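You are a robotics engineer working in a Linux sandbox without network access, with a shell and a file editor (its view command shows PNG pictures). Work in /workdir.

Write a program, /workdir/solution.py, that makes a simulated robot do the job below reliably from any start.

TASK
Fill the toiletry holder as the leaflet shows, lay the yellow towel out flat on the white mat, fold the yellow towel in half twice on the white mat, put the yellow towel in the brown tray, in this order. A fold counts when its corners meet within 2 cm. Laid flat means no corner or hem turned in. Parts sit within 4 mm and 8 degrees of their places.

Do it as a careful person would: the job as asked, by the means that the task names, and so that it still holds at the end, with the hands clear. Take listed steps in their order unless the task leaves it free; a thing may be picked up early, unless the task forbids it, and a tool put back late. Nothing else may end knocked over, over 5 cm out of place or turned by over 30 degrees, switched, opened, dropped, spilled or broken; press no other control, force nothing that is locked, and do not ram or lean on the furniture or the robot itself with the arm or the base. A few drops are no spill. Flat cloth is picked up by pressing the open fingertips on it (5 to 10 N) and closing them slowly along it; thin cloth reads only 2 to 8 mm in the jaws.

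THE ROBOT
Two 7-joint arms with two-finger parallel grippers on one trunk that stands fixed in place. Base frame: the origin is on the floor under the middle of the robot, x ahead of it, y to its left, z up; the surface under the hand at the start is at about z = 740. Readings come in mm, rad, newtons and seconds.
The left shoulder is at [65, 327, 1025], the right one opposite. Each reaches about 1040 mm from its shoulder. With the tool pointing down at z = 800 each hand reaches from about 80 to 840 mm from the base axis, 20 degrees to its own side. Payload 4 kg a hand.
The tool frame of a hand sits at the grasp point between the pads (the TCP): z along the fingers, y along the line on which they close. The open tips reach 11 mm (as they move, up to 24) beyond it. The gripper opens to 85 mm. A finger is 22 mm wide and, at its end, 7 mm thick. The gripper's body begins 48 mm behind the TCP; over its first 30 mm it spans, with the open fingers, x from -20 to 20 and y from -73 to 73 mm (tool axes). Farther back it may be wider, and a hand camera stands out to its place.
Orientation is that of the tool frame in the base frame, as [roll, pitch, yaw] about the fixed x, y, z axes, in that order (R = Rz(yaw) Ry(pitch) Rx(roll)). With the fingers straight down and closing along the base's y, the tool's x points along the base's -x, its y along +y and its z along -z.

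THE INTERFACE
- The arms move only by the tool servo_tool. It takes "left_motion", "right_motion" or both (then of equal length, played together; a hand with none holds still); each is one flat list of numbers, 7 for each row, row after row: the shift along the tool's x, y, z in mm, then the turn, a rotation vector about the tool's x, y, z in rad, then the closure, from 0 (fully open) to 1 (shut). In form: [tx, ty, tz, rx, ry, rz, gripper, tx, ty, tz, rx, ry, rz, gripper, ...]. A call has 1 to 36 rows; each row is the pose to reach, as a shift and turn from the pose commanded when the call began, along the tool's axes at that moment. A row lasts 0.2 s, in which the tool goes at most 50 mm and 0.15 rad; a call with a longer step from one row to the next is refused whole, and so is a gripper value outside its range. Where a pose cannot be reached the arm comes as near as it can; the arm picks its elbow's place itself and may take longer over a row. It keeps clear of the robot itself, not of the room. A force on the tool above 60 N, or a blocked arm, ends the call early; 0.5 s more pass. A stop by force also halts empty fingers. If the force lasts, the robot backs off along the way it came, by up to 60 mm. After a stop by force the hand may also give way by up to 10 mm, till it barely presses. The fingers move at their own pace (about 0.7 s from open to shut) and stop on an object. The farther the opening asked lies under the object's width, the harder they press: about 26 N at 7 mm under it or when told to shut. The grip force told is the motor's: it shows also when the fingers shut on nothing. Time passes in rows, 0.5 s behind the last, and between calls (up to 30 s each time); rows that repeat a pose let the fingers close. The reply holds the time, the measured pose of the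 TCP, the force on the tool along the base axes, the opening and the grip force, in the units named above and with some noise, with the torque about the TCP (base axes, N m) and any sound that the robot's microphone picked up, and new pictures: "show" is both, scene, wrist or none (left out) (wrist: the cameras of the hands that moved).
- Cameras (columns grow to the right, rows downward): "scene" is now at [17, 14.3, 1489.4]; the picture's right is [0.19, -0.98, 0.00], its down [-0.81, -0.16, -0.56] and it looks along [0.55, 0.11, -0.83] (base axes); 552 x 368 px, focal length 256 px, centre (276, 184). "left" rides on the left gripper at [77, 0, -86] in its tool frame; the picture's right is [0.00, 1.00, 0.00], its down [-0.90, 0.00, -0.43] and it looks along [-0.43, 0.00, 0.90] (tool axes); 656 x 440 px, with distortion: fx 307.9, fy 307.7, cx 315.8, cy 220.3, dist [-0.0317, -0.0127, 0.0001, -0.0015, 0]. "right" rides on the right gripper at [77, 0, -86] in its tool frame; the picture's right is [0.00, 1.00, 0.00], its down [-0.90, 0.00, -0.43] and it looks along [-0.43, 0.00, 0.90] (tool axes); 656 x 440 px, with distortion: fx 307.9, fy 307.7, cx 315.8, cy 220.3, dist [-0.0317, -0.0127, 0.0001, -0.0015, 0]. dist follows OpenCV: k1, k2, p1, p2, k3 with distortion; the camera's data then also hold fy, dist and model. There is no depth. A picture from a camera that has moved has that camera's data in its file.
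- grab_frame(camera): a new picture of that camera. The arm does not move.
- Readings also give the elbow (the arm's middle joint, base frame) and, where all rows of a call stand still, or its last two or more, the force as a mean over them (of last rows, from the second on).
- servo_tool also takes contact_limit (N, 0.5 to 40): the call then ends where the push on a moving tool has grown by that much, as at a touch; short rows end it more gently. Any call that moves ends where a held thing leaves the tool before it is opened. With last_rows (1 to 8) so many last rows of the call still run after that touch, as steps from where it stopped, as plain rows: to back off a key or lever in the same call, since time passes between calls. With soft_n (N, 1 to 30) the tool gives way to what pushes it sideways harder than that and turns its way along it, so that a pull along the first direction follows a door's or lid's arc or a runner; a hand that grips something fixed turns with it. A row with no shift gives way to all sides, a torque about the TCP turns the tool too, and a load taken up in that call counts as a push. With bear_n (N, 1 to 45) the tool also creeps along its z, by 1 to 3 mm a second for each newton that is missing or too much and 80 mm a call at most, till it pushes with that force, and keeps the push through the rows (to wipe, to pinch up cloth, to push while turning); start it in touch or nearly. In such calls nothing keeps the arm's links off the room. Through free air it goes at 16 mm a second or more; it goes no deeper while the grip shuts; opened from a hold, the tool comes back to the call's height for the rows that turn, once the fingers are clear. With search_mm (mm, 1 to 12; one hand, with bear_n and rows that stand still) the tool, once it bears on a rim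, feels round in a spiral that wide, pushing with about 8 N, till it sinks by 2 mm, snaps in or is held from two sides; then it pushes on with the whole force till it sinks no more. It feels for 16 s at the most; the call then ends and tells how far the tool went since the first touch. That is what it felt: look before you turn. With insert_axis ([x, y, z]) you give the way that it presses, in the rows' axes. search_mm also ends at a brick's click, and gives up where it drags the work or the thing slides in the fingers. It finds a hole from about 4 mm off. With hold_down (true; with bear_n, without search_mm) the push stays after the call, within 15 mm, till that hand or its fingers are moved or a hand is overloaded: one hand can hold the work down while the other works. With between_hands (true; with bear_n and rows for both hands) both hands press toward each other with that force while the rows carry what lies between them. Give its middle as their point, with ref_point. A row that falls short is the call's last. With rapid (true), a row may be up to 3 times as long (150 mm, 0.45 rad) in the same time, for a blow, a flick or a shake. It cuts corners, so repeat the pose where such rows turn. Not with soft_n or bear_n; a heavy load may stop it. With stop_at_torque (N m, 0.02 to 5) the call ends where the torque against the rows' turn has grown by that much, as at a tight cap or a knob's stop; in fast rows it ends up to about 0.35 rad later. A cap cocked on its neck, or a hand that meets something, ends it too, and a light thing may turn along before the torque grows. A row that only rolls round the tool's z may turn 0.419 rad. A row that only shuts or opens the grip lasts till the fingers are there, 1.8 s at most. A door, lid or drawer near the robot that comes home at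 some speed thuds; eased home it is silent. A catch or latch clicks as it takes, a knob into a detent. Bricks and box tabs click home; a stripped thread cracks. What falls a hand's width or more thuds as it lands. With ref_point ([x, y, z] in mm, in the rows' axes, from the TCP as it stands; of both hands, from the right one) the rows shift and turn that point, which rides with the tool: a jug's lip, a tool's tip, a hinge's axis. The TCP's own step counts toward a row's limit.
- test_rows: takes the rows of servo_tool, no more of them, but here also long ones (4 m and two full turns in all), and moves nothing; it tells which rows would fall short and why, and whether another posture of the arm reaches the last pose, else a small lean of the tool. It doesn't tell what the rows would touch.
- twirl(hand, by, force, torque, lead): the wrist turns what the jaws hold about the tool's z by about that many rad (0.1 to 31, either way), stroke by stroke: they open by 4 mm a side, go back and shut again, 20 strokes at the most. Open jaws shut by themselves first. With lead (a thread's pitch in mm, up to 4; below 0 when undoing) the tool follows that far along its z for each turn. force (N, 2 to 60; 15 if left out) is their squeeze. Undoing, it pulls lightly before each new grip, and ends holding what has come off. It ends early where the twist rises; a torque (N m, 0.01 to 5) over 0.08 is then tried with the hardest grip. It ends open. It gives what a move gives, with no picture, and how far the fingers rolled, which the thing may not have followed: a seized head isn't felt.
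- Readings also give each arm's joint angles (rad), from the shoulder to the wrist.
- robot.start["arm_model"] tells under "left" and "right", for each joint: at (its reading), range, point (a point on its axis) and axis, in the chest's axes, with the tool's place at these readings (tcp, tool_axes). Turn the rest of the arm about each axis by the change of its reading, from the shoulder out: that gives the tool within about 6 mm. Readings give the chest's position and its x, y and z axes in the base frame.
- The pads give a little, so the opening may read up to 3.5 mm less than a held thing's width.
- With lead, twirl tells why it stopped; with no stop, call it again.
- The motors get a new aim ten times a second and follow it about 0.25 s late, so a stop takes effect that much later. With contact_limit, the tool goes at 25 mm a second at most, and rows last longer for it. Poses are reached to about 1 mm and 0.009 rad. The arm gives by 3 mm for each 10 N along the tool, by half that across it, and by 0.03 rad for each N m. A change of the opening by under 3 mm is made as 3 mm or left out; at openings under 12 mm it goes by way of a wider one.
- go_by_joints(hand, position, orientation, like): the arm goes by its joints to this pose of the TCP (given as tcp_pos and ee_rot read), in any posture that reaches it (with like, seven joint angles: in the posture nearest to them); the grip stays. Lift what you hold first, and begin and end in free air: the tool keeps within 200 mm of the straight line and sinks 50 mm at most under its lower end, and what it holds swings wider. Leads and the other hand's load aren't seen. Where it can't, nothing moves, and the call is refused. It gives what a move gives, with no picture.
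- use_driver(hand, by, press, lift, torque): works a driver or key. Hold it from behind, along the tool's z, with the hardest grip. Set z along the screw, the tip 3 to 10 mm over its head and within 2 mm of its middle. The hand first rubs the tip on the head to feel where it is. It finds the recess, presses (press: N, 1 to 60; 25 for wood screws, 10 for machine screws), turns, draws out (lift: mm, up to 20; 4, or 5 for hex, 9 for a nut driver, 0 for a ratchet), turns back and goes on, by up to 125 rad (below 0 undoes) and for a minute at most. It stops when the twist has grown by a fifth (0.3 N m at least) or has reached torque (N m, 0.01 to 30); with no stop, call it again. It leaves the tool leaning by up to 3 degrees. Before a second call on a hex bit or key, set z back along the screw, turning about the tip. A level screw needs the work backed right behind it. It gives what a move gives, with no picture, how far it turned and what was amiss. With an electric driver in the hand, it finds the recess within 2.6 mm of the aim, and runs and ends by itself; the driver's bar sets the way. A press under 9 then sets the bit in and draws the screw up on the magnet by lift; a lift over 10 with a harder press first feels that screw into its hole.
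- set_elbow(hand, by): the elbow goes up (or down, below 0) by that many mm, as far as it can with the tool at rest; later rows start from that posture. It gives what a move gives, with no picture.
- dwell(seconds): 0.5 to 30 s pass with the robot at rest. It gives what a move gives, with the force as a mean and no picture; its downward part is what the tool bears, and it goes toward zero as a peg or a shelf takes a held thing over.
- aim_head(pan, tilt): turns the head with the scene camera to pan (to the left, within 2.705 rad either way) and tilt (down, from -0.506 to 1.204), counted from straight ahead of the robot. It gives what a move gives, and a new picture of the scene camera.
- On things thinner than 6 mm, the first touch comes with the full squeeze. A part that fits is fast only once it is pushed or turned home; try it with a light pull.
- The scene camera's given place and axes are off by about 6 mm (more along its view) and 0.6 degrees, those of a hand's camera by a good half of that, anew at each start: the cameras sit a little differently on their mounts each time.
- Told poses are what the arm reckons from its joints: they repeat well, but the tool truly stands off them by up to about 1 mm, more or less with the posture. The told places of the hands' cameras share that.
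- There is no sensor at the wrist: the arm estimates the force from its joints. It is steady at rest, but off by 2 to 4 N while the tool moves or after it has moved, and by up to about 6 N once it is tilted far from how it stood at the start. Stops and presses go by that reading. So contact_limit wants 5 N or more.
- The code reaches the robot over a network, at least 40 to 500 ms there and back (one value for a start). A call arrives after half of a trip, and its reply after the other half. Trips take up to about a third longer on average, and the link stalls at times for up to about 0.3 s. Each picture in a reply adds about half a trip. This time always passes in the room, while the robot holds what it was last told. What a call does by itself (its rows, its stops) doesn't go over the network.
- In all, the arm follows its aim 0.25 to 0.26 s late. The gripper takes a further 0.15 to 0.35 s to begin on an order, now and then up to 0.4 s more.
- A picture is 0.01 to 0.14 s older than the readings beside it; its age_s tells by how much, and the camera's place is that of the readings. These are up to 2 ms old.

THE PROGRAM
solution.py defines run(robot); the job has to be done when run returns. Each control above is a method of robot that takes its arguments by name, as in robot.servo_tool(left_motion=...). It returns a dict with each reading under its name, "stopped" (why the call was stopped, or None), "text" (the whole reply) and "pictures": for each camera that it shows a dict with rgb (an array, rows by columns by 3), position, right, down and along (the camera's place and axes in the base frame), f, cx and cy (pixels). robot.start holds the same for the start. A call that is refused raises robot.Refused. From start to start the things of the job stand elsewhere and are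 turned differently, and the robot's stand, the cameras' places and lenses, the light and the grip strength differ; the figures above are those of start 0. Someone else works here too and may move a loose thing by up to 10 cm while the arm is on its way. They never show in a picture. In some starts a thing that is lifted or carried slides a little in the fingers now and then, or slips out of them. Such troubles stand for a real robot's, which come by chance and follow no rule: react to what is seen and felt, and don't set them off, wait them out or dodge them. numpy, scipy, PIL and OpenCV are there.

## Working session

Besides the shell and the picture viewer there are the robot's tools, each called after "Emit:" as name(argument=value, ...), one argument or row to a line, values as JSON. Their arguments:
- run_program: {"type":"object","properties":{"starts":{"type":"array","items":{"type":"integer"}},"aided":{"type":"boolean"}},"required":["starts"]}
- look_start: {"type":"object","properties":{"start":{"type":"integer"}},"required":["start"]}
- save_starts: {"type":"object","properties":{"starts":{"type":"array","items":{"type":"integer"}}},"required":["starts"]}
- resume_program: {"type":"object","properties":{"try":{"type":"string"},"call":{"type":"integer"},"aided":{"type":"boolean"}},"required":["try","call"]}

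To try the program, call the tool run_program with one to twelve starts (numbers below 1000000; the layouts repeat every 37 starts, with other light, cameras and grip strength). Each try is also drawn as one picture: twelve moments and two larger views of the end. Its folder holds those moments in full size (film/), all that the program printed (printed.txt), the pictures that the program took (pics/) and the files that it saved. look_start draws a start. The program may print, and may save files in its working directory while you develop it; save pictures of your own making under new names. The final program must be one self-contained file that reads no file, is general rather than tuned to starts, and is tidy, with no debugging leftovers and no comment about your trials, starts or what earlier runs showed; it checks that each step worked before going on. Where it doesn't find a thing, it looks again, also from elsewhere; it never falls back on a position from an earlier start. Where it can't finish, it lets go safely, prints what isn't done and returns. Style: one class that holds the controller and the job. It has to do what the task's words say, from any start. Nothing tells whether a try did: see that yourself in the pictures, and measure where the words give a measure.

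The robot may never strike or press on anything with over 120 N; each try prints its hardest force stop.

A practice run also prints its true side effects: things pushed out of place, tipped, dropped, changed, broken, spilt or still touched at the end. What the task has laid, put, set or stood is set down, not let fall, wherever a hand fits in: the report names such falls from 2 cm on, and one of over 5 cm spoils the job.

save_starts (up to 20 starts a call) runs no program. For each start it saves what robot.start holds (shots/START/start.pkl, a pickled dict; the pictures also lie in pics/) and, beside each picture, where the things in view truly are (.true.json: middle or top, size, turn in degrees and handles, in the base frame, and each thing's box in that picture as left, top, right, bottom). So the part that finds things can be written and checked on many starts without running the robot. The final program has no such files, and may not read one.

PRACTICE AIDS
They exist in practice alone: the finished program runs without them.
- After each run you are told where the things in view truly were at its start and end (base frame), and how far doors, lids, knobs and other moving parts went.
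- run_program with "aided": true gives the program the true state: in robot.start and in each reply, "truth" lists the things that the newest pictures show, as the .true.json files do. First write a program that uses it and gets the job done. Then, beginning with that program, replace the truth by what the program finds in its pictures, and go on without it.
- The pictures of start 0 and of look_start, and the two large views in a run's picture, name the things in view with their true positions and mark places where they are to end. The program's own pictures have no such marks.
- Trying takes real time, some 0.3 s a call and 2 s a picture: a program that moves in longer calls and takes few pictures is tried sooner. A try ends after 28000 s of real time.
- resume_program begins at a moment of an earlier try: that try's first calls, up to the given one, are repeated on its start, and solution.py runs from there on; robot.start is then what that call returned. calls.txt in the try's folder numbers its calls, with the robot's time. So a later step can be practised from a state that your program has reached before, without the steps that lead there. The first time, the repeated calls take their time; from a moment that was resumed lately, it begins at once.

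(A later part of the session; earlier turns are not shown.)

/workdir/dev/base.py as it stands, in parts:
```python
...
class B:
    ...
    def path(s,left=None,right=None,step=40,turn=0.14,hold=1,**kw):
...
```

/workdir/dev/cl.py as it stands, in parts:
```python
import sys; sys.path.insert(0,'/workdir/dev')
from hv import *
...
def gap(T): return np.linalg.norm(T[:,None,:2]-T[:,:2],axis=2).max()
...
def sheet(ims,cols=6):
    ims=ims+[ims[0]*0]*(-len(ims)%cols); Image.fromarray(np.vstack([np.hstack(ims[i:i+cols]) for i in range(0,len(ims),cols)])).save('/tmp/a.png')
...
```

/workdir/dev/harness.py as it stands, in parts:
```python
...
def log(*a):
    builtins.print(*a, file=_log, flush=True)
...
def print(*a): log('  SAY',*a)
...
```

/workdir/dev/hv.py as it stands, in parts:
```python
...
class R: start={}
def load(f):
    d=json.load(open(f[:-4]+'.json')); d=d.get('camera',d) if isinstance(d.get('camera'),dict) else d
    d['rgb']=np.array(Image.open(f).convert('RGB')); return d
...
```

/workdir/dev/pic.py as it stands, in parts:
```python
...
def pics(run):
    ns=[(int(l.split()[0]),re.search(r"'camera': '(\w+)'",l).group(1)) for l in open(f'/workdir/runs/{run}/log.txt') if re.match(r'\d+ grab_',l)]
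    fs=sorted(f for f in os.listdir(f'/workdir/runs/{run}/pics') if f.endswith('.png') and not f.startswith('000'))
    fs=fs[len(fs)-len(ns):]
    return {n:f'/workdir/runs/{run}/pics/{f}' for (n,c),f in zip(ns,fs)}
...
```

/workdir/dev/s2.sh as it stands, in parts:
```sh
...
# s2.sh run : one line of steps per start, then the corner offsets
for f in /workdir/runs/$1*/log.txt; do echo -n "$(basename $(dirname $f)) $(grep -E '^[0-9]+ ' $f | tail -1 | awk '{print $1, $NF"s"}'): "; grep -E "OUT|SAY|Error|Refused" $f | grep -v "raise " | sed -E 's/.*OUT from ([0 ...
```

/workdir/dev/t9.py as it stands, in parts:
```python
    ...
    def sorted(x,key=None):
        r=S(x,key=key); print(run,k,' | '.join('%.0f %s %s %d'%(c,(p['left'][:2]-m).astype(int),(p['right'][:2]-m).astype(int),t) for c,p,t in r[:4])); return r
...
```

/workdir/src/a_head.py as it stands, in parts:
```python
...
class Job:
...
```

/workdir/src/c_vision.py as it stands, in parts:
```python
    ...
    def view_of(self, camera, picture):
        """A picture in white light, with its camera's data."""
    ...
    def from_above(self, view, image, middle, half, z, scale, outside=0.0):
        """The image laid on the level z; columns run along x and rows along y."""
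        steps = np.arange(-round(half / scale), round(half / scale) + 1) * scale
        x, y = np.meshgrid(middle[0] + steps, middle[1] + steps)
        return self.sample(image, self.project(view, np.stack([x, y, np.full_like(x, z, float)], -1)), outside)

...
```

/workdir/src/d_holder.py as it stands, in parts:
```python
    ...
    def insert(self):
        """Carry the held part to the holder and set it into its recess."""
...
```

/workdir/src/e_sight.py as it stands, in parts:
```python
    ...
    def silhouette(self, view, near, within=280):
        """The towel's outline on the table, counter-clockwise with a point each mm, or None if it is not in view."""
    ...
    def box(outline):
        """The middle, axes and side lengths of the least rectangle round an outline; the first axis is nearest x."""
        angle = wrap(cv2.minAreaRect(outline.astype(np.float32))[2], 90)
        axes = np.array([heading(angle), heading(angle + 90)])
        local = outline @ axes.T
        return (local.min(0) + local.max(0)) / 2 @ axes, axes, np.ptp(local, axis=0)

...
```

Emit:
run_program(
  starts=[120,121,122,123,124,125,126,127,128,129,130,131],
  aided=true,
)

```text
start 120: the program ran to its end; ended at 840 s after 381 calls; force stops 0; side effects: none; picture: runs/094_start120/film.png
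truly, at the start (base frame, mm): toiletry holder middle [418.0, 437.0, 754.0], turned -96.0 degrees; orange hair wash bottle middle [522.0, 516.0, 783.0], turned 142.0 degrees; green hair balm bottle middle [669.0, 502.0, 783.0], turned 115.0 degrees; blue shower gel bottle middle [594.0, 389.0, 783.0], turned 134.0 degrees; purple hand cream bottle middle [441.0, 615.0, 783.0], turned -1.0 degrees; red bath foam bottle middle [586.0, 517.0, 783.0], turned -130.0 degrees; pink soap bar middle [681.0, 389.0, 762.0], turned -74.0 degrees; yellow towel middle [425.0, -203.0, 752.0], its own corners [[352.0, -94.0, 743.0], [405.0, -375.0, 745.0], [492.0, -299.0, 743.0], [447.0, -37.0, 761.0]], 46% lying open; white mat top [530.0, 150.0, 742.0], turned -90.0 degrees; brown tray top [666.0, -206.0, 745.0], turned -78.0 degrees
truly, at the end (base frame, mm): toiletry holder middle [418.0, 437.0, 754.0], turned -96.0 degrees; orange hair wash bottle middle [451.0, 487.0, 791.0], turned 147.0 degrees; green hair balm bottle middle [446.0, 434.0, 791.0], turned 119.0 degrees; blue shower gel bottle middle [440.0, 379.0, 791.0], turned 138.0 degrees; purple hand cream bottle middle [395.0, 493.0, 791.0], turned 7.0 degrees; red bath foam bottle middle [390.0, 439.0, 791.0], turned -126.0 degrees; pink soap bar middle [385.0, 387.0, 770.0], turned -96.0 degrees; yellow towel middle [641.0, 145.0, 763.0], its own corners [[667.0, 85.0, 745.0], [720.0, 99.0, 755.0], [716.0, 97.0, 744.0], [708.0, 126.0, 744.0]], 23% lying open; white mat top [530.0, 150.0, 742.0], turned -90.0 degrees; brown tray top [666.0, -206.0, 745.0], turned -78.0 degrees

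start 121: the program ran to its end; ended at 857 s after 394 calls; force stops 1, the hardest at 64 N; side effects: none; picture: runs/094_start121/film.png
truly, at the start (base frame, mm): toiletry holder middle [517.0, 342.0, 756.0], turned -84.0 degrees; orange hair wash bottle middle [669.0, 465.0, 783.0], turned 67.0 degrees; green hair balm bottle middle [456.0, 495.0, 783.0], turned 157.0 degrees; blue shower gel bottle middle [400.0, 411.0, 783.0], turned 111.0 degrees; purple hand cream bottle middle [680.0, 375.0, 783.0], turned -26.0 degrees; red bath foam bottle middle [575.0, 493.0, 783.0], turned -80.0 degrees; pink soap bar middle [592.0, 570.0, 762.0], turned 114.0 degrees; yellow towel middle [427.0, -203.0, 752.0], its own corners [[346.0, -100.0, 743.0], [421.0, -376.0, 745.0], [501.0, -293.0, 743.0], [436.0, -36.0, 761.0]], 46% lying open; white mat top [530.0, 150.0, 742.0], turned -90.0 degrees; brown tray top [661.0, -197.0, 745.0], turned -79.0 degrees; brown tray middle [661.0, -197.0, 752.0], turned -79.0 degrees
truly, at the end (base frame, mm): toiletry holder middle [515.0, 384.0, 755.0], turned -84.0 degrees; orange hair wash bottle middle [538.0, 440.0, 791.0], turned 62.0 degrees; green hair balm bottle middle [544.0, 386.0, 792.0], turned 152.0 degrees; blue shower gel bottle middle [549.0, 333.0, 793.0], turned 107.0 degrees; purple hand cream bottle middle [482.0, 434.0, 792.0], turned -31.0 degrees; red bath foam bottle middle [488.0, 381.0, 792.0], turned -87.0 degrees; pink soap bar middle [494.0, 327.0, 772.0], turned 97.0 degrees; yellow towel middle [545.0, 54.0, 749.0], its own corners [[691.0, -14.0, 746.0], [700.0, -7.0, 763.0], [413.0, -12.0, 760.0], [398.0, -11.0, 745.0]], 51% lying open; white mat top [530.0, 150.0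, 742.0], turned -90.0 degrees; brown tray top [661.0, -197.0, 745.0], turned -79.0 degrees

start 122: the program ran to its end; ended at 881 s after 370 calls; force stops 2, the hardest at 74 N; side effects: none; picture: runs/094_start122/film.png
truly, at the start (base frame, mm): toiletry holder middle [413.0, 466.0, 754.0], turned -84.0 degrees; orange hair wash bottle middle [724.0, 381.0, 783.0], turned -82.0 degrees; green hair balm bottle middle [590.0, 643.0, 783.0], turned -76.0 degrees; blue shower gel bottle middle [515.0, 349.0, 783.0], turned -158.0 degrees; purple hand cream bottle middle [536.0, 453.0, 783.0], turned 40.0 degrees; red bath foam bottle middle [670.0, 368.0, 783.0], turned 108.0 degrees; pink soap bar middle [636.0, 436.0, 762.0], turned -120.0 degrees; yellow towel middle [447.0, -202.0, 752.0], its own corners [[368.0, -98.0, 743.0], [438.0, -375.0, 745.0], [519.0, -293.0, 743.0], [459.0, -35.0, 761.0]], 46% lying open; white mat top [530.0, 150.0, 742.0], turned -90.0 degrees; brown tray top [724.0, -168.0, 745.0], turned -91.0 degrees
truly, at the end (base frame, mm): toiletry holder middle [413.0, 466.0, 754.0], turned -84.0 degrees; orange hair wash bottle middle [434.0, 523.0, 791.0], turned -86.0 degrees; green hair balm bottle middle [441.0, 469.0, 791.0], turned -78.0 degrees; blue shower gel bottle middle [446.0, 415.0, 791.0], turned -163.0 degrees; purple hand cream bottle middle [379.0, 516.0, 791.0], turned 35.0 degrees; red bath foam bottle middle [385.0, 463.0, 791.0], turned 103.0 degrees; pink soap bar middle [390.0, 411.0, 770.0], turned -85.0 degrees; yellow towel middle [588.0, 107.0, 758.0], its own corners [[625.0, 75.0, 745.0], [603.0, 103.0, 750.0], [418.0, 16.0, 745.0], [585.0, 239.0, 748.0]], 44% lying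 open; white mat top [530.0, 150.0, 742.0], turned -90.0 degrees; brown tray top [724.0, -168.0, 745.0], turned -91.0 degrees

start 123: the program ran to its end; ended at 848 s after 367 calls; force stops 0; side effects: none; picture: runs/094_start123/film.png
truly, at the start (base frame, mm): toiletry holder middle [447.0, 357.0, 756.0], turned -111.0 degrees; orange hair wash bottle middle [579.0, 377.0, 783.0], turned -167.0 degrees; green hair balm bottle middle [730.0, 449.0, 783.0], turned 66.0 degrees; blue shower gel bottle middle [386.0, 587.0, 783.0], turned 97.0 degrees; purple hand cream bottle middle [498.0, 539.0, 783.0], turned 116.0 degrees; red bath foam bottle middle [703.0, 374.0, 783.0], turned 99.0 degrees; pink soap bar middle [675.0, 463.0, 762.0], turned 102.0 degrees; yellow towel middle [437.0, -248.0, 752.0], its own corners [[361.0, -142.0, 743.0], [423.0, -421.0, 745.0], [507.0, -341.0, 743.0], [454.0, -82.0, 761.0]], 45% lying open; white mat top [530.0, 150.0, 742.0], turned -90.0 degrees; brown tray top [686.0, -182.0, 745.0], turned -100.0 degrees; brown tray middle [686.0, -182.0, 752.0], turned -100.0 degrees
truly, at the end (base frame, mm): toiletry holder middle [452.0, 397.0, 755.0], turned -117.0 degrees; orange hair wash bottle middle [501.0, 432.0, 792.0], turned -165.0 degrees; green hair balm bottle middle [476.0, 385.0, 792.0], turned 68.0 degrees; blue shower gel bottle middle [451.0, 336.0, 793.0], turned 81.0 degrees; purple hand cream bottle middle [450.0, 457.0, 791.0], turned 116.0 degrees; red bath foam bottle middle [427.0, 410.0, 792.0], turned 102.0 degrees; pink soap bar middle [402.0, 362.0, 772.0], turned 63.0 degrees; yellow towel middle [740.0, -200.0, 767.0], its own corners [[772.0, -274.0, 761.0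], [768.0, -266.0, 788.0], [772.0, -270.0, 781.0], [778.0, -264.0, 768.0]], 19% lying open; white mat top [530.0, 150.0, 742.0], turned -90.0 degrees; brown tray top [686.0, -182.0, 745.0], turned -100.0 degrees

start 124: the program ran to its end; ended at 718 s after 339 calls; force stops 0; side effects: none; picture: runs/094_start124/film.png
truly, at the start (base frame, mm): toiletry holder middle [513.0, 407.0, 754.0], turned -98.0 degrees; orange hair wash bottle middle [641.0, 356.0, 783.0], turned 107.0 degrees; green hair balm bottle middle [819.0, 445.0, 783.0], turned -117.0 degrees; blue shower gel bottle middle [527.0, 554.0, 783.0], turned 61.0 degrees; purple hand cream bottle middle [691.0, 610.0, 783.0], turned 122.0 degrees; red bath foam bottle middle [675.0, 451.0, 783.0], turned 0.0 degrees; pink soap bar middle [750.0, 410.0, 762.0], turned -107.0 degrees; yellow towel middle [466.0, -288.0, 752.0], its own corners [[386.0, -184.0, 743.0], [458.0, -461.0, 745.0], [539.0, -379.0, 743.0], [477.0, -121.0, 761.0]], 45% lying open; white mat top [580.0, 100.0, 742.0], turned -90.0 degrees; brown tray top [737.0, -224.0, 745.0], turned -90.0 degrees
truly, at the end (base frame, mm): toiletry holder middle [513.0, 406.0, 754.0], turned -98.0 degrees; orange hair wash bottle middle [549.0, 455.0, 791.0], turned 109.0 degrees; green hair balm bottle middle [541.0, 403.0, 791.0], turned -116.0 degrees; blue shower gel bottle middle [533.0, 348.0, 791.0], turned 62.0 degrees; purple hand cream bottle middle [493.0, 464.0, 791.0], turned 127.0 degrees; red bath foam bottle middle [485.0, 410.0, 791.0], turned 9.0 degrees; pink soap bar middle [478.0, 357.0, 770.0], turned -98.0 degrees; yellow towel middle [791.0, -227.0, 767.0], its own corners [[828.0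, -287.0, 779.0], [832.0, -295.0, 769.0], [841.0, -290.0, 767.0], [839.0, -288.0, 748.0]], 19% lying open; white mat top [580.0, 100.0, 742.0], turned -90.0 degrees; brown tray top [737.0, -224.0, 745.0], turned -90.0 degrees

start 125: the program ran to its end; ended at 811 s after 354 calls; force stops 0; side effects: none; picture: runs/094_start125/film.png
truly, at the start (base frame, mm): toiletry holder middle [523.0, 421.0, 754.0], turned -83.0 degrees; orange hair wash bottle middle [664.0, 458.0, 783.0], turned 113.0 degrees; green hair balm bottle middle [774.0, 403.0, 783.0], turned -7.0 degrees; blue shower gel bottle middle [744.0, 457.0, 783.0], turned -14.0 degrees; purple hand cream bottle middle [793.0, 348.0, 783.0], turned -65.0 degrees; red bath foam bottle middle [495.0, 559.0, 783.0], turned -20.0 degrees; pink soap bar middle [720.0, 566.0, 762.0], turned -152.0 degrees; yellow towel middle [531.0, -249.0, 752.0], its own corners [[454.0, -143.0, 743.0], [518.0, -422.0, 745.0], [601.0, -342.0, 743.0], [547.0, -83.0, 761.0]], 46% lying open; white mat top [630.0, 100.0, 742.0], turned -90.0 degrees; brown tray top [749.0, -209.0, 745.0], turned -86.0 degrees
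truly, at the end (base frame, mm): toiletry holder middle [523.0, 422.0, 754.0], turned -83.0 degrees; orange hair wash bottle middle [544.0, 479.0, 791.0], turned 112.0 degrees; green hair balm bottle middle [551.0, 426.0, 791.0], turned -10.0 degrees; blue shower gel bottle middle [557.0, 372.0, 791.0], turned -18.0 degrees; purple hand cream bottle middle [489.0, 472.0, 791.0], turned -68.0 degrees; red bath foam bottle middle [495.0, 418.0, 791.0], turned -22.0 degrees; pink soap bar middle [503.0, 366.0, 770.0], turned -83.0 degrees; yellow towel middle [779.0, -224.0, 761.0], its own corners [[856.0, -274.0, 759.0], [856.0, -275.0, 753.0], [857.0, -280.0, 748.0], [849.0, -263.0, 766.0]], 25% lying open; white mat top [630.0, 100.0, 742.0], turned -90.0 degrees; brown tray top [750.0, -209.0, 745.0], turned -85.0 degrees

start 126: the program ran to its end; ended at 1174 s after 523 calls; force stops 0; side effects: none; picture: runs/094_start126/film.png
truly, at the start (base frame, mm): toiletry holder middle [428.0, 429.0, 754.0], turned -90.0 degrees; orange hair wash bottle middle [636.0, 419.0, 783.0], turned -100.0 degrees; green hair balm bottle middle [627.0, 528.0, 783.0], turned 58.0 degrees; blue shower gel bottle middle [472.0, 594.0, 783.0], turned -173.0 degrees; purple hand cream bottle middle [545.0, 438.0, 783.0], turned 58.0 degrees; red bath foam bottle middle [519.0, 645.0, 783.0], turned 0.0 degrees; pink soap bar middle [753.0, 546.0, 762.0], turned 63.0 degrees; yellow towel middle [434.0, -248.0, 752.0], its own corners [[364.0, -138.0, 743.0], [410.0, -420.0, 745.0], [498.0, -346.0, 743.0], [460.0, -83.0, 761.0]], 46% lying open; white mat top [530.0, 150.0, 742.0], turned -90.0 degrees; brown tray top [671.0, -190.0, 745.0], turned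 -94.0 degrees; brown tray middle [671.0, -190.0, 752.0], turned -94.0 degrees
truly, at the end (base frame, mm): toiletry holder middle [428.0, 429.0, 754.0], turned -90.0 degrees; orange hair wash bottle middle [457.0, 482.0, 791.0], turned -91.0 degrees; green hair balm bottle middle [457.0, 429.0, 791.0], turned 66.0 degrees; blue shower gel bottle middle [456.0, 375.0, 791.0], turned -164.0 degrees; purple hand cream bottle middle [401.0, 482.0, 791.0], turned 68.0 degrees; red bath foam bottle middle [401.0, 430.0, 791.0], turned 10.0 degrees; pink soap bar middle [400.0, 375.0, 770.0], turned 89.0 degrees; yellow towel middle [416.0, 113.0, 765.0], its own corners [[397.0, 52.0, 745.0], [436.0, 128.0, 744.0], [437.0, 128.0, 750.0], [415.0, 57.0, 776.0]], 21% lying open; white mat top [530.0, 150.0, 742.0], turned -90.0 degrees; brown tray top [671.0, -190.0, 745.0], turned -94.0 degrees

start 127: the program ran to its end; ended at 899 s after 433 calls; force stops 0; side effects: none; picture: runs/094_start127/film.png
truly, at the start (base frame, mm): toiletry holder middle [432.0, 344.0, 756.0], turned -166.0 degrees; orange hair wash bottle middle [659.0, 574.0, 783.0], turned -124.0 degrees; green hair balm bottle middle [413.0, 599.0, 783.0], turned -9.0 degrees; blue shower gel bottle middle [384.0, 468.0, 783.0], turned -172.0 degrees; purple hand cream bottle middle [610.0, 407.0, 783.0], turned 112.0 degrees; red bath foam bottle middle [732.0, 464.0, 783.0], turned 97.0 degrees; pink soap bar middle [609.0, 470.0, 762.0], turned -19.0 degrees; yellow towel middle [436.0, -259.0, 752.0], its own corners [[349.0, -161.0, 743.0], [440.0, -432.0, 745.0], [515.0, -344.0, 743.0], [435.0, -92.0, 761.0]], 46% lying open; white mat top [530.0, 150.0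, 742.0], turned -90.0 degrees; brown tray top [675.0, -171.0, 745.0], turned -95.0 degrees; brown tray middle [675.0, -171.0, 752.0], turned -95.0 degrees
truly, at the end (base frame, mm): toiletry holder middle [430.0, 386.0, 755.0], turned -166.0 degrees; orange hair wash bottle middle [490.0, 373.0, 792.0], turned -129.0 degrees; green hair balm bottle middle [438.0, 360.0, 792.0], turned -15.0 degrees; blue shower gel bottle middle [384.0, 345.0, 793.0], turned -174.0 degrees; purple hand cream bottle middle [476.0, 426.0, 792.0], turned 107.0 degrees; red bath foam bottle middle [424.0, 413.0, 792.0], turned 111.0 degrees; pink soap bar middle [371.0, 399.0, 771.0], turned 15.0 degrees; yellow towel middle [727.0, -183.0, 765.0], its own corners [[760.0, -256.0, 768.0], [767.0, -258.0, 760.0], [768.0, -255.0, 752.0], [768.0, -248.0, 748.0]], 20% lying open; white mat top [530.0, 150.0, 742.0], turned -90.0 degrees; brown tray top [675.0, -171.0, 745.0], turned -95.0 degrees

start 128: the program ran to its end; ended at 910 s after 422 calls; force stops 0; side effects: none; picture: runs/094_start128/film.png
truly, at the start (base frame, mm): toiletry holder middle [408.0, 340.0, 754.0], turned 101.0 degrees; orange hair wash bottle middle [768.0, 417.0, 783.0], turned 165.0 degrees; green hair balm bottle middle [563.0, 334.0, 783.0], turned -52.0 degrees; blue shower gel bottle middle [710.0, 455.0, 783.0], turned -148.0 degrees; purple hand cream bottle middle [595.0, 426.0, 783.0], turned -89.0 degrees; red bath foam bottle middle [646.0, 314.0, 783.0], turned 71.0 degrees; pink soap bar middle [529.0, 453.0, 762.0], turned -173.0 degrees; yellow towel middle [440.0, -339.0, 752.0], its own corners [[367.0, -231.0, 743.0], [421.0, -511.0, 745.0], [507.0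, -435.0, 743.0], [462.0, -173.0, 761.0]], 46% lying open; white mat top [530.0, 50.0, 742.0], turned -90.0 degrees; brown tray top [721.0, -252.0, 745.0], turned -80.0 degrees; brown tray middle [721.0, -252.0, 752.0], turned -80.0 degrees
truly, at the end (base frame, mm): toiletry holder middle [409.0, 340.0, 754.0], turned 101.0 degrees; orange hair wash bottle middle [392.0, 282.0, 791.0], turned -154.0 degrees; green hair balm bottle middle [383.0, 335.0, 791.0], turned -54.0 degrees; blue shower gel bottle middle [372.0, 389.0, 791.0], turned 153.0 degrees; purple hand cream bottle middle [448.0, 292.0, 791.0], turned -88.0 degrees; red bath foam bottle middle [438.0, 346.0, 791.0], turned 72.0 degrees; pink soap bar middle [427.0, 399.0, 770.0], turned 101.0 degrees; yellow towel middle [530.0, 31.0, 748.0], its own corners [[430.0, -103.0, 746.0], [666.0, -59.0, 745.0], [669.0, 165.0, 745.0], [387.0, 165.0, 745.0]], 86% lying open; white mat top [530.0, 50.0, 742.0], turned -90.0 degrees; brown tray top [722.0, -252.0, 745.0], turned -80.0 degrees

start 129: the program ran to its end; ended at 953 s after 369 calls; force stops 1, the hardest at 66 N; side effects: none; picture: runs/094_start129/film.png
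truly, at the start (base frame, mm): toiletry holder middle [420.0, 360.0, 755.0], turned -90.0 degrees; orange hair wash bottle middle [689.0, 633.0, 783.0], turned 157.0 degrees; green hair balm bottle middle [565.0, 366.0, 783.0], turned -27.0 degrees; blue shower gel bottle middle [499.0, 568.0, 783.0], turned -82.0 degrees; purple hand cream bottle middle [757.0, 539.0, 783.0], turned -179.0 degrees; red bath foam bottle middle [631.0, 390.0, 783.0], turned -119.0 degrees; pink soap bar middle [541.0, 501.0, 762.0], turned -160.0 degrees; yellow towel middle [425.0, -246.0, 752.0], its own corners [[345.0, -142.0, 743.0], [417.0, -419.0, 745.0], [498.0, -337.0, 743.0], [436.0, -79.0, 761.0]], 46% lying open; white mat top [530.0, 150.0, 742.0], turned -90.0 degrees; brown tray top [652.0, -172.0, 745.0], turned -85.0 degrees; brown tray middle [652.0, -172.0, 752.0], turned -85.0 degrees
truly, at the end (base frame, mm): toiletry holder middle [419.0, 401.0, 755.0], turned -89.0 degrees; orange hair wash bottle middle [446.0, 455.0, 791.0], turned 167.0 degrees; green hair balm bottle middle [446.0, 402.0, 792.0], turned -36.0 degrees; blue shower gel bottle middle [447.0, 349.0, 793.0], turned -72.0 degrees; purple hand cream bottle middle [389.0, 455.0, 791.0], turned -128.0 degrees; red bath foam bottle middle [391.0, 401.0, 792.0], turned -109.0 degrees; pink soap bar middle [391.0, 347.0, 772.0], turned 92.0 degrees; yellow towel middle [549.0, 57.0, 749.0], its own corners [[400.0, 5.0, 759.0], [393.0, 5.0, 745.0], [676.0, -24.0, 745.0], [686.0, -21.0, 762.0]], 52% lying open; white mat top [530.0, 150.0, 742.0], turned -90.0 degrees; brown tray top [654.0, -172.0, 745.0], turned -85.0 degrees

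start 130: the program ran to its end; ended at 939 s after 436 calls; force stops 0; side effects: none; picture: runs/094_start130/film.png
truly, at the start (base frame, mm): toiletry holder middle [470.0, 385.0, 754.0], turned -92.0 degrees; orange hair wash bottle middle [582.0, 617.0, 783.0], turned 85.0 degrees; green hair balm bottle middle [695.0, 395.0, 783.0], turned -109.0 degrees; blue shower gel bottle middle [627.0, 393.0, 783.0], turned 149.0 degrees; purple hand cream bottle middle [507.0, 528.0, 783.0], turned -168.0 degrees; red bath foam bottle middle [803.0, 467.0, 783.0], turned -33.0 degrees; pink soap bar middle [629.0, 315.0, 762.0], turned 52.0 degrees; yellow towel middle [479.0, -300.0, 752.0], its own corners [[407.0, -191.0, 743.0], [459.0, -472.0, 745.0], [545.0, -396.0, 743.0], [502.0, -135.0, 761.0]], 46% lying open; white mat top [580.0, 100.0, 742.0], turned -90.0 degrees; brown tray top [736.0, -230.0, 745.0], turned -58.0 degrees
truly, at the end (base frame, mm): toiletry holder middle [470.0, 385.0, 754.0], turned -92.0 degrees; orange hair wash bottle middle [499.0, 437.0, 791.0], turned 92.0 degrees; green hair balm bottle middle [498.0, 384.0, 791.0], turned -100.0 degrees; blue shower gel bottle middle [495.0, 330.0, 791.0], turned 160.0 degrees; purple hand cream bottle middle [443.0, 439.0, 791.0], turned -178.0 degrees; red bath foam bottle middle [442.0, 385.0, 791.0], turned -25.0 degrees; pink soap bar middle [440.0, 333.0, 770.0], turned 89.0 degrees; yellow towel middle [599.0, 60.0, 760.0], its own corners [[489.0, -21.0, 751.0], [723.0, 41.0, 745.0], [650.0, 21.0, 745.0], [633.0, 39.0, 745.0]], 33% lying open; brown tray top [737.0, -229.0, 745.0], turned -58.0 degrees

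start 131: the program ran to its end; ended at 900 s after 414 calls; force stops 0; side effects: none; picture: runs/094_start131/film.png
truly, at the start (base frame, mm): toiletry holder middle [483.0, 389.0, 754.0], turned -91.0 degrees; orange hair wash bottle middle [675.0, 300.0, 783.0], turned 47.0 degrees; green hair balm bottle middle [606.0, 457.0, 783.0], turned -144.0 degrees; blue shower gel bottle middle [531.0, 522.0, 783.0], turned 120.0 degrees; purple hand cream bottle middle [600.0, 330.0, 783.0], turned -82.0 degrees; red bath foam bottle middle [659.0, 372.0, 783.0], turned -89.0 degrees; pink soap bar middle [756.0, 423.0, 762.0], turned 117.0 degrees; yellow towel middle [484.0, -305.0, 752.0], its own corners [[408.0, -199.0, 743.0], [469.0, -478.0, 745.0], [554.0, -399.0, 743.0], [501.0, -139.0, 761.0]], 46% lying open; white mat top [580.0, 100.0, 742.0], turned -90.0 degrees; brown tray top [794.0, -222.0, 745.0], turned -84.0 degrees; toiletry leaflet middle [909.0, 314.0, 873.0], turned -92.0 degrees; brown tray middle [794.0, -222.0, 752.0], turned -84.0 degrees
truly, at the end (base frame, mm): toiletry holder middle [483.0, 389.0, 754.0], turned -91.0 degrees; orange hair wash bottle middle [511.0, 442.0, 791.0], turned 56.0 degrees; green hair balm bottle middle [510.0, 388.0, 791.0], turned -153.0 degrees; blue shower gel bottle middle [509.0, 334.0, 791.0], turned 129.0 degrees; purple hand cream bottle middle [455.0, 443.0, 791.0], turned -73.0 degrees; red bath foam bottle middle [455.0, 389.0, 791.0], turned -81.0 degrees; pink soap bar middle [453.0, 336.0, 770.0], turned 89.0 degrees; yellow towel middle [635.0, 86.0, 749.0], its own corners [[567.0, 238.0, 747.0], [556.0, -44.0, 745.0], [583.0, -64.0, 745.0], [575.0, 221.0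, 745.0]], 52% lying open; white mat top [580.0, 100.0, 742.0], turned -90.0 degrees; brown tray top [796.0, -222.0, 745.0], turned -84.0 degrees
```

```bash
cd /workdir; for f in runs/094*/log.txt; do echo -n "$(basename $(dirname $f)): "; grep -E "OUT|SAY|Error|Refused|GAP" $f | grep -v "raise " | sed -E 's/.*OUT from ([0-9]+) area ([0-9.]+) box \[ *([0-9]+)\. +([0-9]+)\.\] fill ([0-9.]+).*folds ([A-Za-z0-9]+).*/\1:\2,\3x\4,\6/; s/None/-/; s/ *SAY (Trying again: )?/!/; s/ *GAP seen ([0-9]+) smooth ([0-9.]+) true ([0-9]+) (.*\]\]).*/<<\1 \2 T\3 \4>>/; s/Folding again.*/REFOLD/' | cut -c1-110 | tr '\n' ' '; echo; done
```

```text
094_start120: 130:0.43,158x341,- 148:0.96,296x295,0 168:0.51,304x151,1 187:0.25,152x150,2 <<17 0.96 T17 [[16, 3], [17, -1], [6, -2]]>> 205:0.17,120x161,- 207:0.17,113x166,- 219:0.32,325x133,- 234:0.38,296x173,- 252:0.74,277x286,- 271:0.93,291x293,- 288:0.97,294x297,0 308:0.50,308x149,1 328:0.26,154x151,2 <<8 0.97 T11 [[2, -8], [5, 1], [-5, -4]]>> 346:0.19,132x160,- 348:0.19,126x165,- !out of time 
094_start121: !a move ended early: stopped in row 4 (left hand): the held thing left the tool; the commanded pose is now the 146:0.42,156x344,- 163:0.46,306x180,- !the towel has not come along: stopped in row 7 (left hand): the force on the tool passed its limit at 64 N (t 183:0.41,284x181,- 200:0.69,285x228,- 220:0.91,292x294,- 239:0.97,294x301,0 258:0.51,303x149,1 278:0.25,152x148,2 <<18 0.99 T19 [[19, 3], [18, 0], [10, 0]]>> 296:0.21,130x157,- 298:0.21,129x157,- 311:0.43,312x159,- 332:0.53,338x173,- 352:0.77,306x268,- 371:0.97,302x294,0 !out of time 
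094_start122: 126:0.43,164x329,- 144:0.97,295x297,0 164:0.51,303x151,1 183:0.25,154x150,2 <<17 0.98 T17 [[16, -1], [17, -1], [9, -2]]>> 201:0.22,132x161,- 203:0.22,130x162,- 233:0.20,137x151,- 265:0.30,229x163,- 289:0.29,297x133,- 322:0.39,302x197,- !the towel has not come along: stopped in row 7 (right hand): the force on the tool passed its limit at 65 N ( 346:0.41,297x196,- !the towel has moved. 358:0.41,297x196,- !the towel has moved. !out of time 
094_start123: 131:0.43,164x328,- 149:0.80,298x258,- 168:0.97,295x293,0 187:0.50,306x147,1 206:0.26,158x150,2 <<21 0.96 T19 [[12, -15], [11, -9], [1, -12]]>> !REFOLD 221:0.43,285x186,- !missed the towel. 240:0.43,284x189,- 257:0.41,283x192,- 279:0.69,288x223,- 297:0.97,291x300,0 317:0.50,306x148,1 337:0.25,154x150,2 <<11 0.97 T12 [[-1, -5], [9, 1], [0, -7]]>> 355:0.20,131x159,- 357:0.20,129x160,- <<12 0.78 T12 [[4, -4], [10, 2], [4, -8]]>> !Done. 
094_start124: 124:0.43,164x329,- 143:0.96,296x295,0 162:0.52,307x152,1 181:0.25,152x153,2 <<31 0.93 T33 [[0, -21], [-2, -30], [-16, -29]]>> !REFOLD 213:0.38,275x161,- !the towel has not come along: out of reach. 233:0.40,273x159,- 250:0.51,304x177,- 271:0.97,294x297,0 290:0.50,310x149,1 309:0.25,158x148,2 <<17 0.95 T15 [[4, -8], [14, -4], [-1, -4]]>> 327:0.19,113x156,- 329:0.19,114x156,- <<16 0.75 T13 [[4, -8], [13, -3], [11, -1]]>> !Done. 
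094_start125: 124:0.43,164x330,- 143:0.78,299x239,- 161:0.97,298x294,0 180:0.50,307x150,1 199:0.26,156x153,2 <<7 0.97 T11 [[6, -2], [2, 5], [-3, 4]]>> 217:0.19,132x156,- 219:0.20,130x159,- 240:0.49,300x194,- 259:0.62,282x273,- 280:0.97,293x300,0 299:0.51,301x153,1 320:0.27,153x158,2 <<16 0.97 T16 [[9, -12], [3, -12], [-4, -15]]>> 338:0.23,133x164,- 344:0.25,141x159,- <<17 0.86 T19 [[3, -13], [3, -14], [2, -19]]>> !Done. 
094_start126: 126:0.43,164x329,- 143:0.61,317x201,- 162:0.97,299x294,0 181:0.51,308x149,1 200:0.26,158x154,2 <<19 0.96 T19 [[10, -16], [-1, -11], [-7, -11]]>> !REFOLD 214:0.53,283x232,- !missed the towel. 231:0.54,272x230,- 249:0.68,265x283,- !the towel has moved. 261:0.68,265x283,- !the towel has moved. 270:0.68,265x283,- !the towel has moved. 280:0.68,265x283,- !the towel has not come along: out of reach. 298:0.26,171x176,- !the towel has not come along: out of reach. 320:0.19,130x172,- !the hands cannot get at the towel. 340:0.19,133x172,- !the hands cannot get at the towel. 360:0.19,133x172,- !the hands cannot get at the towel. 380:0.19,133x172,- !the hands cannot get at the towel. 400:0.20,133x172,- !the hands cannot get at the towel. 420:0.20,133x171,- !the hands cannot get at the towel. 440:0.20,133x171,- !the hands cannot get at the towel. 460:0.20,133x171,- !the hands cannot get at the towel. 480:0.20,133x171,- !the hands cannot get at the towel. 500:0.20,133x172,- !the hands cannot get at the towel. !out of time 
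094_start127: !a move ended early: stopped in row 4 (left hand): the held thing left the tool; the commanded pose is now the 148:0.43,164x329,- 165:0.97,294x300,0 184:0.51,304x150,1 203:0.25,148x154,2 <<9 0.96 T10 [[7, 5], [7, 7], [-2, 7]]>> 221:0.17,117x162,- 223:0.17,115x162,- 253:0.29,237x161,- 285:0.32,235x179,- 317:0.38,257x154,- 335:0.49,306x167,- 355:0.52,180x288,- 374:0.96,299x294,0 393:0.50,307x148,1 412:0.26,157x151,2 <<17 0.97 T18 [[15, -2], [18, 1], [7, 2]]>> !out of time 
094_start128: 124:0.43,163x328,- 142:0.62,311x207,- 159:0.94,289x294,0 178:0.50,305x148,1 197:0.25,157x153,2 <<19 0.95 T17 [[9, -13], [2, -7], [-6, -5]]>> !REFOLD 212:0.44,302x186,- 230:0.71,279x266,- 248:0.97,294x296,0 267:0.51,305x153,1 286:0.26,151x157,2 <<12 0.97 T12 [[-2, 2], [10, 3], [3, 3]]>> 304:0.20,131x162,- 306:0.20,131x162,- 336:0.24,150x160,- 361:0.52,321x187,- 379:0.55,318x200,- 400:0.78,298x264,- !out of time 
094_start129: !a move ended early: stopped in row 4 (left hand): the held thing left the tool; the commanded pose is now the 150:0.43,164x328,- 167:0.80,300x259,- 185:0.97,296x294,0 204:0.50,303x147,1 223:0.26,158x152,2 <<17 0.98 T14 [[12, -8], [7, -2], [-1, -2]]>> 241:0.19,121x161,- 243:0.19,119x162,- 273:0.25,143x153,2 287:0.39,310x159,- 306:0.42,249x269,- 328:0.39,264x187,- 346:0.96,299x295,0 !out of time 
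094_start130: !a move ended early: stopped in row 5 (left hand): the held thing left the tool; the commanded pose is now the 143:0.43,158x339,- 160:0.78,294x258,- 177:0.97,294x295,0 196:0.50,310x147,1 215:0.25,148x152,2 <<9 0.96 T11 [[9, -7], [11, -1], [4, -2]]>> 233:0.18,124x160,- 235:0.18,123x160,- 257:0.47,328x164,- 274:0.53,284x234,- 295:0.85,289x295,- 312:0.97,292x297,0 332:0.50,308x148,1 351:0.25,150x151,2 <<11 0.98 T11 [[2, -10], [7, -3], [-3, -8]]>> 369:0.18,128x161,- 371:0.18,121x168,- 401:0.24,196x146,- !out of time 
094_start131: 126:0.43,158x339,- 143:0.97,299x296,0 162:0.51,305x150,1 181:0.25,151x151,2 <<12 0.98 T12 [[9, -3], [12, -3], [2, -4]]>> 199:0.19,131x160,- 201:0.19,130x161,- 222:0.39,297x173,- 245:0.77,272x301,- 264:0.87,285x295,- 281:0.97,290x298,0 301:0.50,309x147,1 320:0.26,154x149,2 <<18 0.98 T19 [[8, -13], [13, 2], [-1, -11]]>> 338:0.20,131x161,- 340:0.20,130x161,- 353:0.35,251x165,- !the towel has not come along: stopped in row 5 (left hand): the arm was blocked (hand on the other arm); the  375:0.40,271x155,- 392:0.51,299x163,- !out of time 
```

```bash
cd /workdir; cat > dev/tr.py <<'E'
import sys; sys.path.insert(0,'/workdir/dev')
from cl import *
ims=[]
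for f in sorted(glob.glob(f'/workdir/runs/{sys.argv[1]}*/log.txt')):
    run=f.split('/')[-2]; L=open(f).read().split('\n'); P=pics(run); j=Job(R()); j.mount={k:np.array(v) for k,v in eval([l for l in L if l.startswith('mount')][0][6:]).items()}
    rp=[n for n in sorted(P) if 'right' in P[n]]; j.view_of('right',load(P[rp[0]])); st=0
    for l in L:
        m=re.match(r'(\d+) ',l)
        if m: n=int(m[1])
        if 'TOWEL' in l: T=np.array(eval(l[l.index('['):l.rindex(']')+1])); top=l.split()[-1]
        if 'OUT from' in l:
            ar=float(l.split('area')[1].split()[0]); k=max(q for q in P if q<=n)
            if 'right' in P[k] and ar<0.27 and T[:,1].mean()<-150 and st:
                v=j.view_of('right',load(P[k])); c=T[:,:2].mean(0)+[-60,60]; o=j.silhouette(v,c); c=j.box(o)[0]
                print(run[9:],k,l[l.index('area'):l.index('rel')],'gap %.0f'%gap(T),(np.sort(T[:,2])-740).astype(int),'top',top)
                if st==1:
                    im=(j.from_above(v,v['rgb'],c,115,760,1)*300).clip(0,255).astype(np.uint8).transpose(1,0,2)[::-1,::-1].copy(); cv2.putText(im,'%s:%d %.0f'%(run[9:],k,gap(T)),(2,12),0,.42,(255,255,255),1); ims.append(im)
                st=(st+1)%3
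        if 'GAP seen' in l: st=1
sheet(ims,6)
E
python3 dev/tr.py 094
```

```text
120 207 area 0.17 box [120. 161.] fill 0.75  gap 19 [ 8 29 37 48] top 807.0
120 209 area 0.17 box [113. 166.] fill 0.76  gap 19 [ 8 29 37 48] top 807.0
120 348 area 0.19 box [132. 160.] fill 0.76  gap 10 [23 28 37 48] top 807.0
120 350 area 0.19 box [126. 165.] fill 0.76  gap 10 [23 28 37 48] top 807.0
121 298 area 0.21 box [130. 157.] fill 0.85  gap 12 [ 8  8 13 25] top 796.0
121 300 area 0.21 box [129. 157.] fill 0.85  gap 12 [ 8  8 13 25] top 796.0
122 203 area 0.22 box [132. 161.] fill 0.87  gap 11 [ 8 11 18 32] top 797.0
122 205 area 0.22 box [130. 162.] fill 0.87  gap 11 [ 8 11 18 32] top 797.0
123 357 area 0.20 box [131. 159.] fill 0.80  gap 12 [21 28 41 48] top 808.0
123 359 area 0.20 box [129. 160.] fill 0.80  gap 12 [21 28 41 48] top 808.0
124 329 area 0.19 box [113. 156.] fill 0.91  gap 13 [ 8 27 29 39] top 811.0
124 331 area 0.19 box [114. 156.] fill 0.91  gap 13 [ 8 27 29 39] top 811.0
125 219 area 0.19 box [132. 156.] fill 0.79  gap 8 [17 21 26 39] top 813.0
125 221 area 0.20 box [130. 159.] fill 0.79  gap 8 [17 21 26 39] top 813.0
125 340 area 0.23 box [133. 164.] fill 0.89  gap 21 [ 8 15 20 32] top 803.0
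125 346 area 0.25 box [141. 159.] fill 0.92  gap 19 [ 8 13 19 26] top 787.0
127 223 area 0.17 box [117. 162.] fill 0.77  gap 18 [ 8 24 32 48] top 808.0
127 225 area 0.17 box [115. 162.] fill 0.77  gap 18 [ 8 24 32 48] top 808.0
128 306 area 0.20 box [131. 162.] fill 0.80  gap 8 [18 24 37 45] top 800.0
128 308 area 0.20 box [131. 162.] fill 0.80  gap 8 [18 24 37 45] top 800.0
129 243 area 0.19 box [121. 161.] fill 0.82  gap 10 [17 23 27 48] top 810.0
129 245 area 0.19 box [119. 162.] fill 0.82  gap 10 [17 23 27 48] top 810.0
130 235 area 0.18 box [124. 160.] fill 0.76  gap 18 [ 8 29 39 50] top 805.0
130 237 area 0.18 box [123. 160.] fill 0.76  gap 18 [ 8 29 39 50] top 805.0
130 371 area 0.18 box [128. 161.] fill 0.74  gap 15 [24 29 40 53] top 809.0
130 373 area 0.18 box [121. 168.] fill 0.74  gap 15 [24 29 40 53] top 809.0
131 201 area 0.19 box [131. 160.] fill 0.78  gap 11 [ 8 23 39 54] top 809.0
131 203 area 0.19 box [130. 161.] fill 0.78  gap 11 [ 8 23 39 54] top 809.0
131 340 area 0.20 box [131. 161.] fill 0.80  gap 23 [31 36 42 61] top 805.0
131 342 area 0.20 box [130. 161.] fill 0.80  gap 23 [31 36 42 61] top 805.0
```

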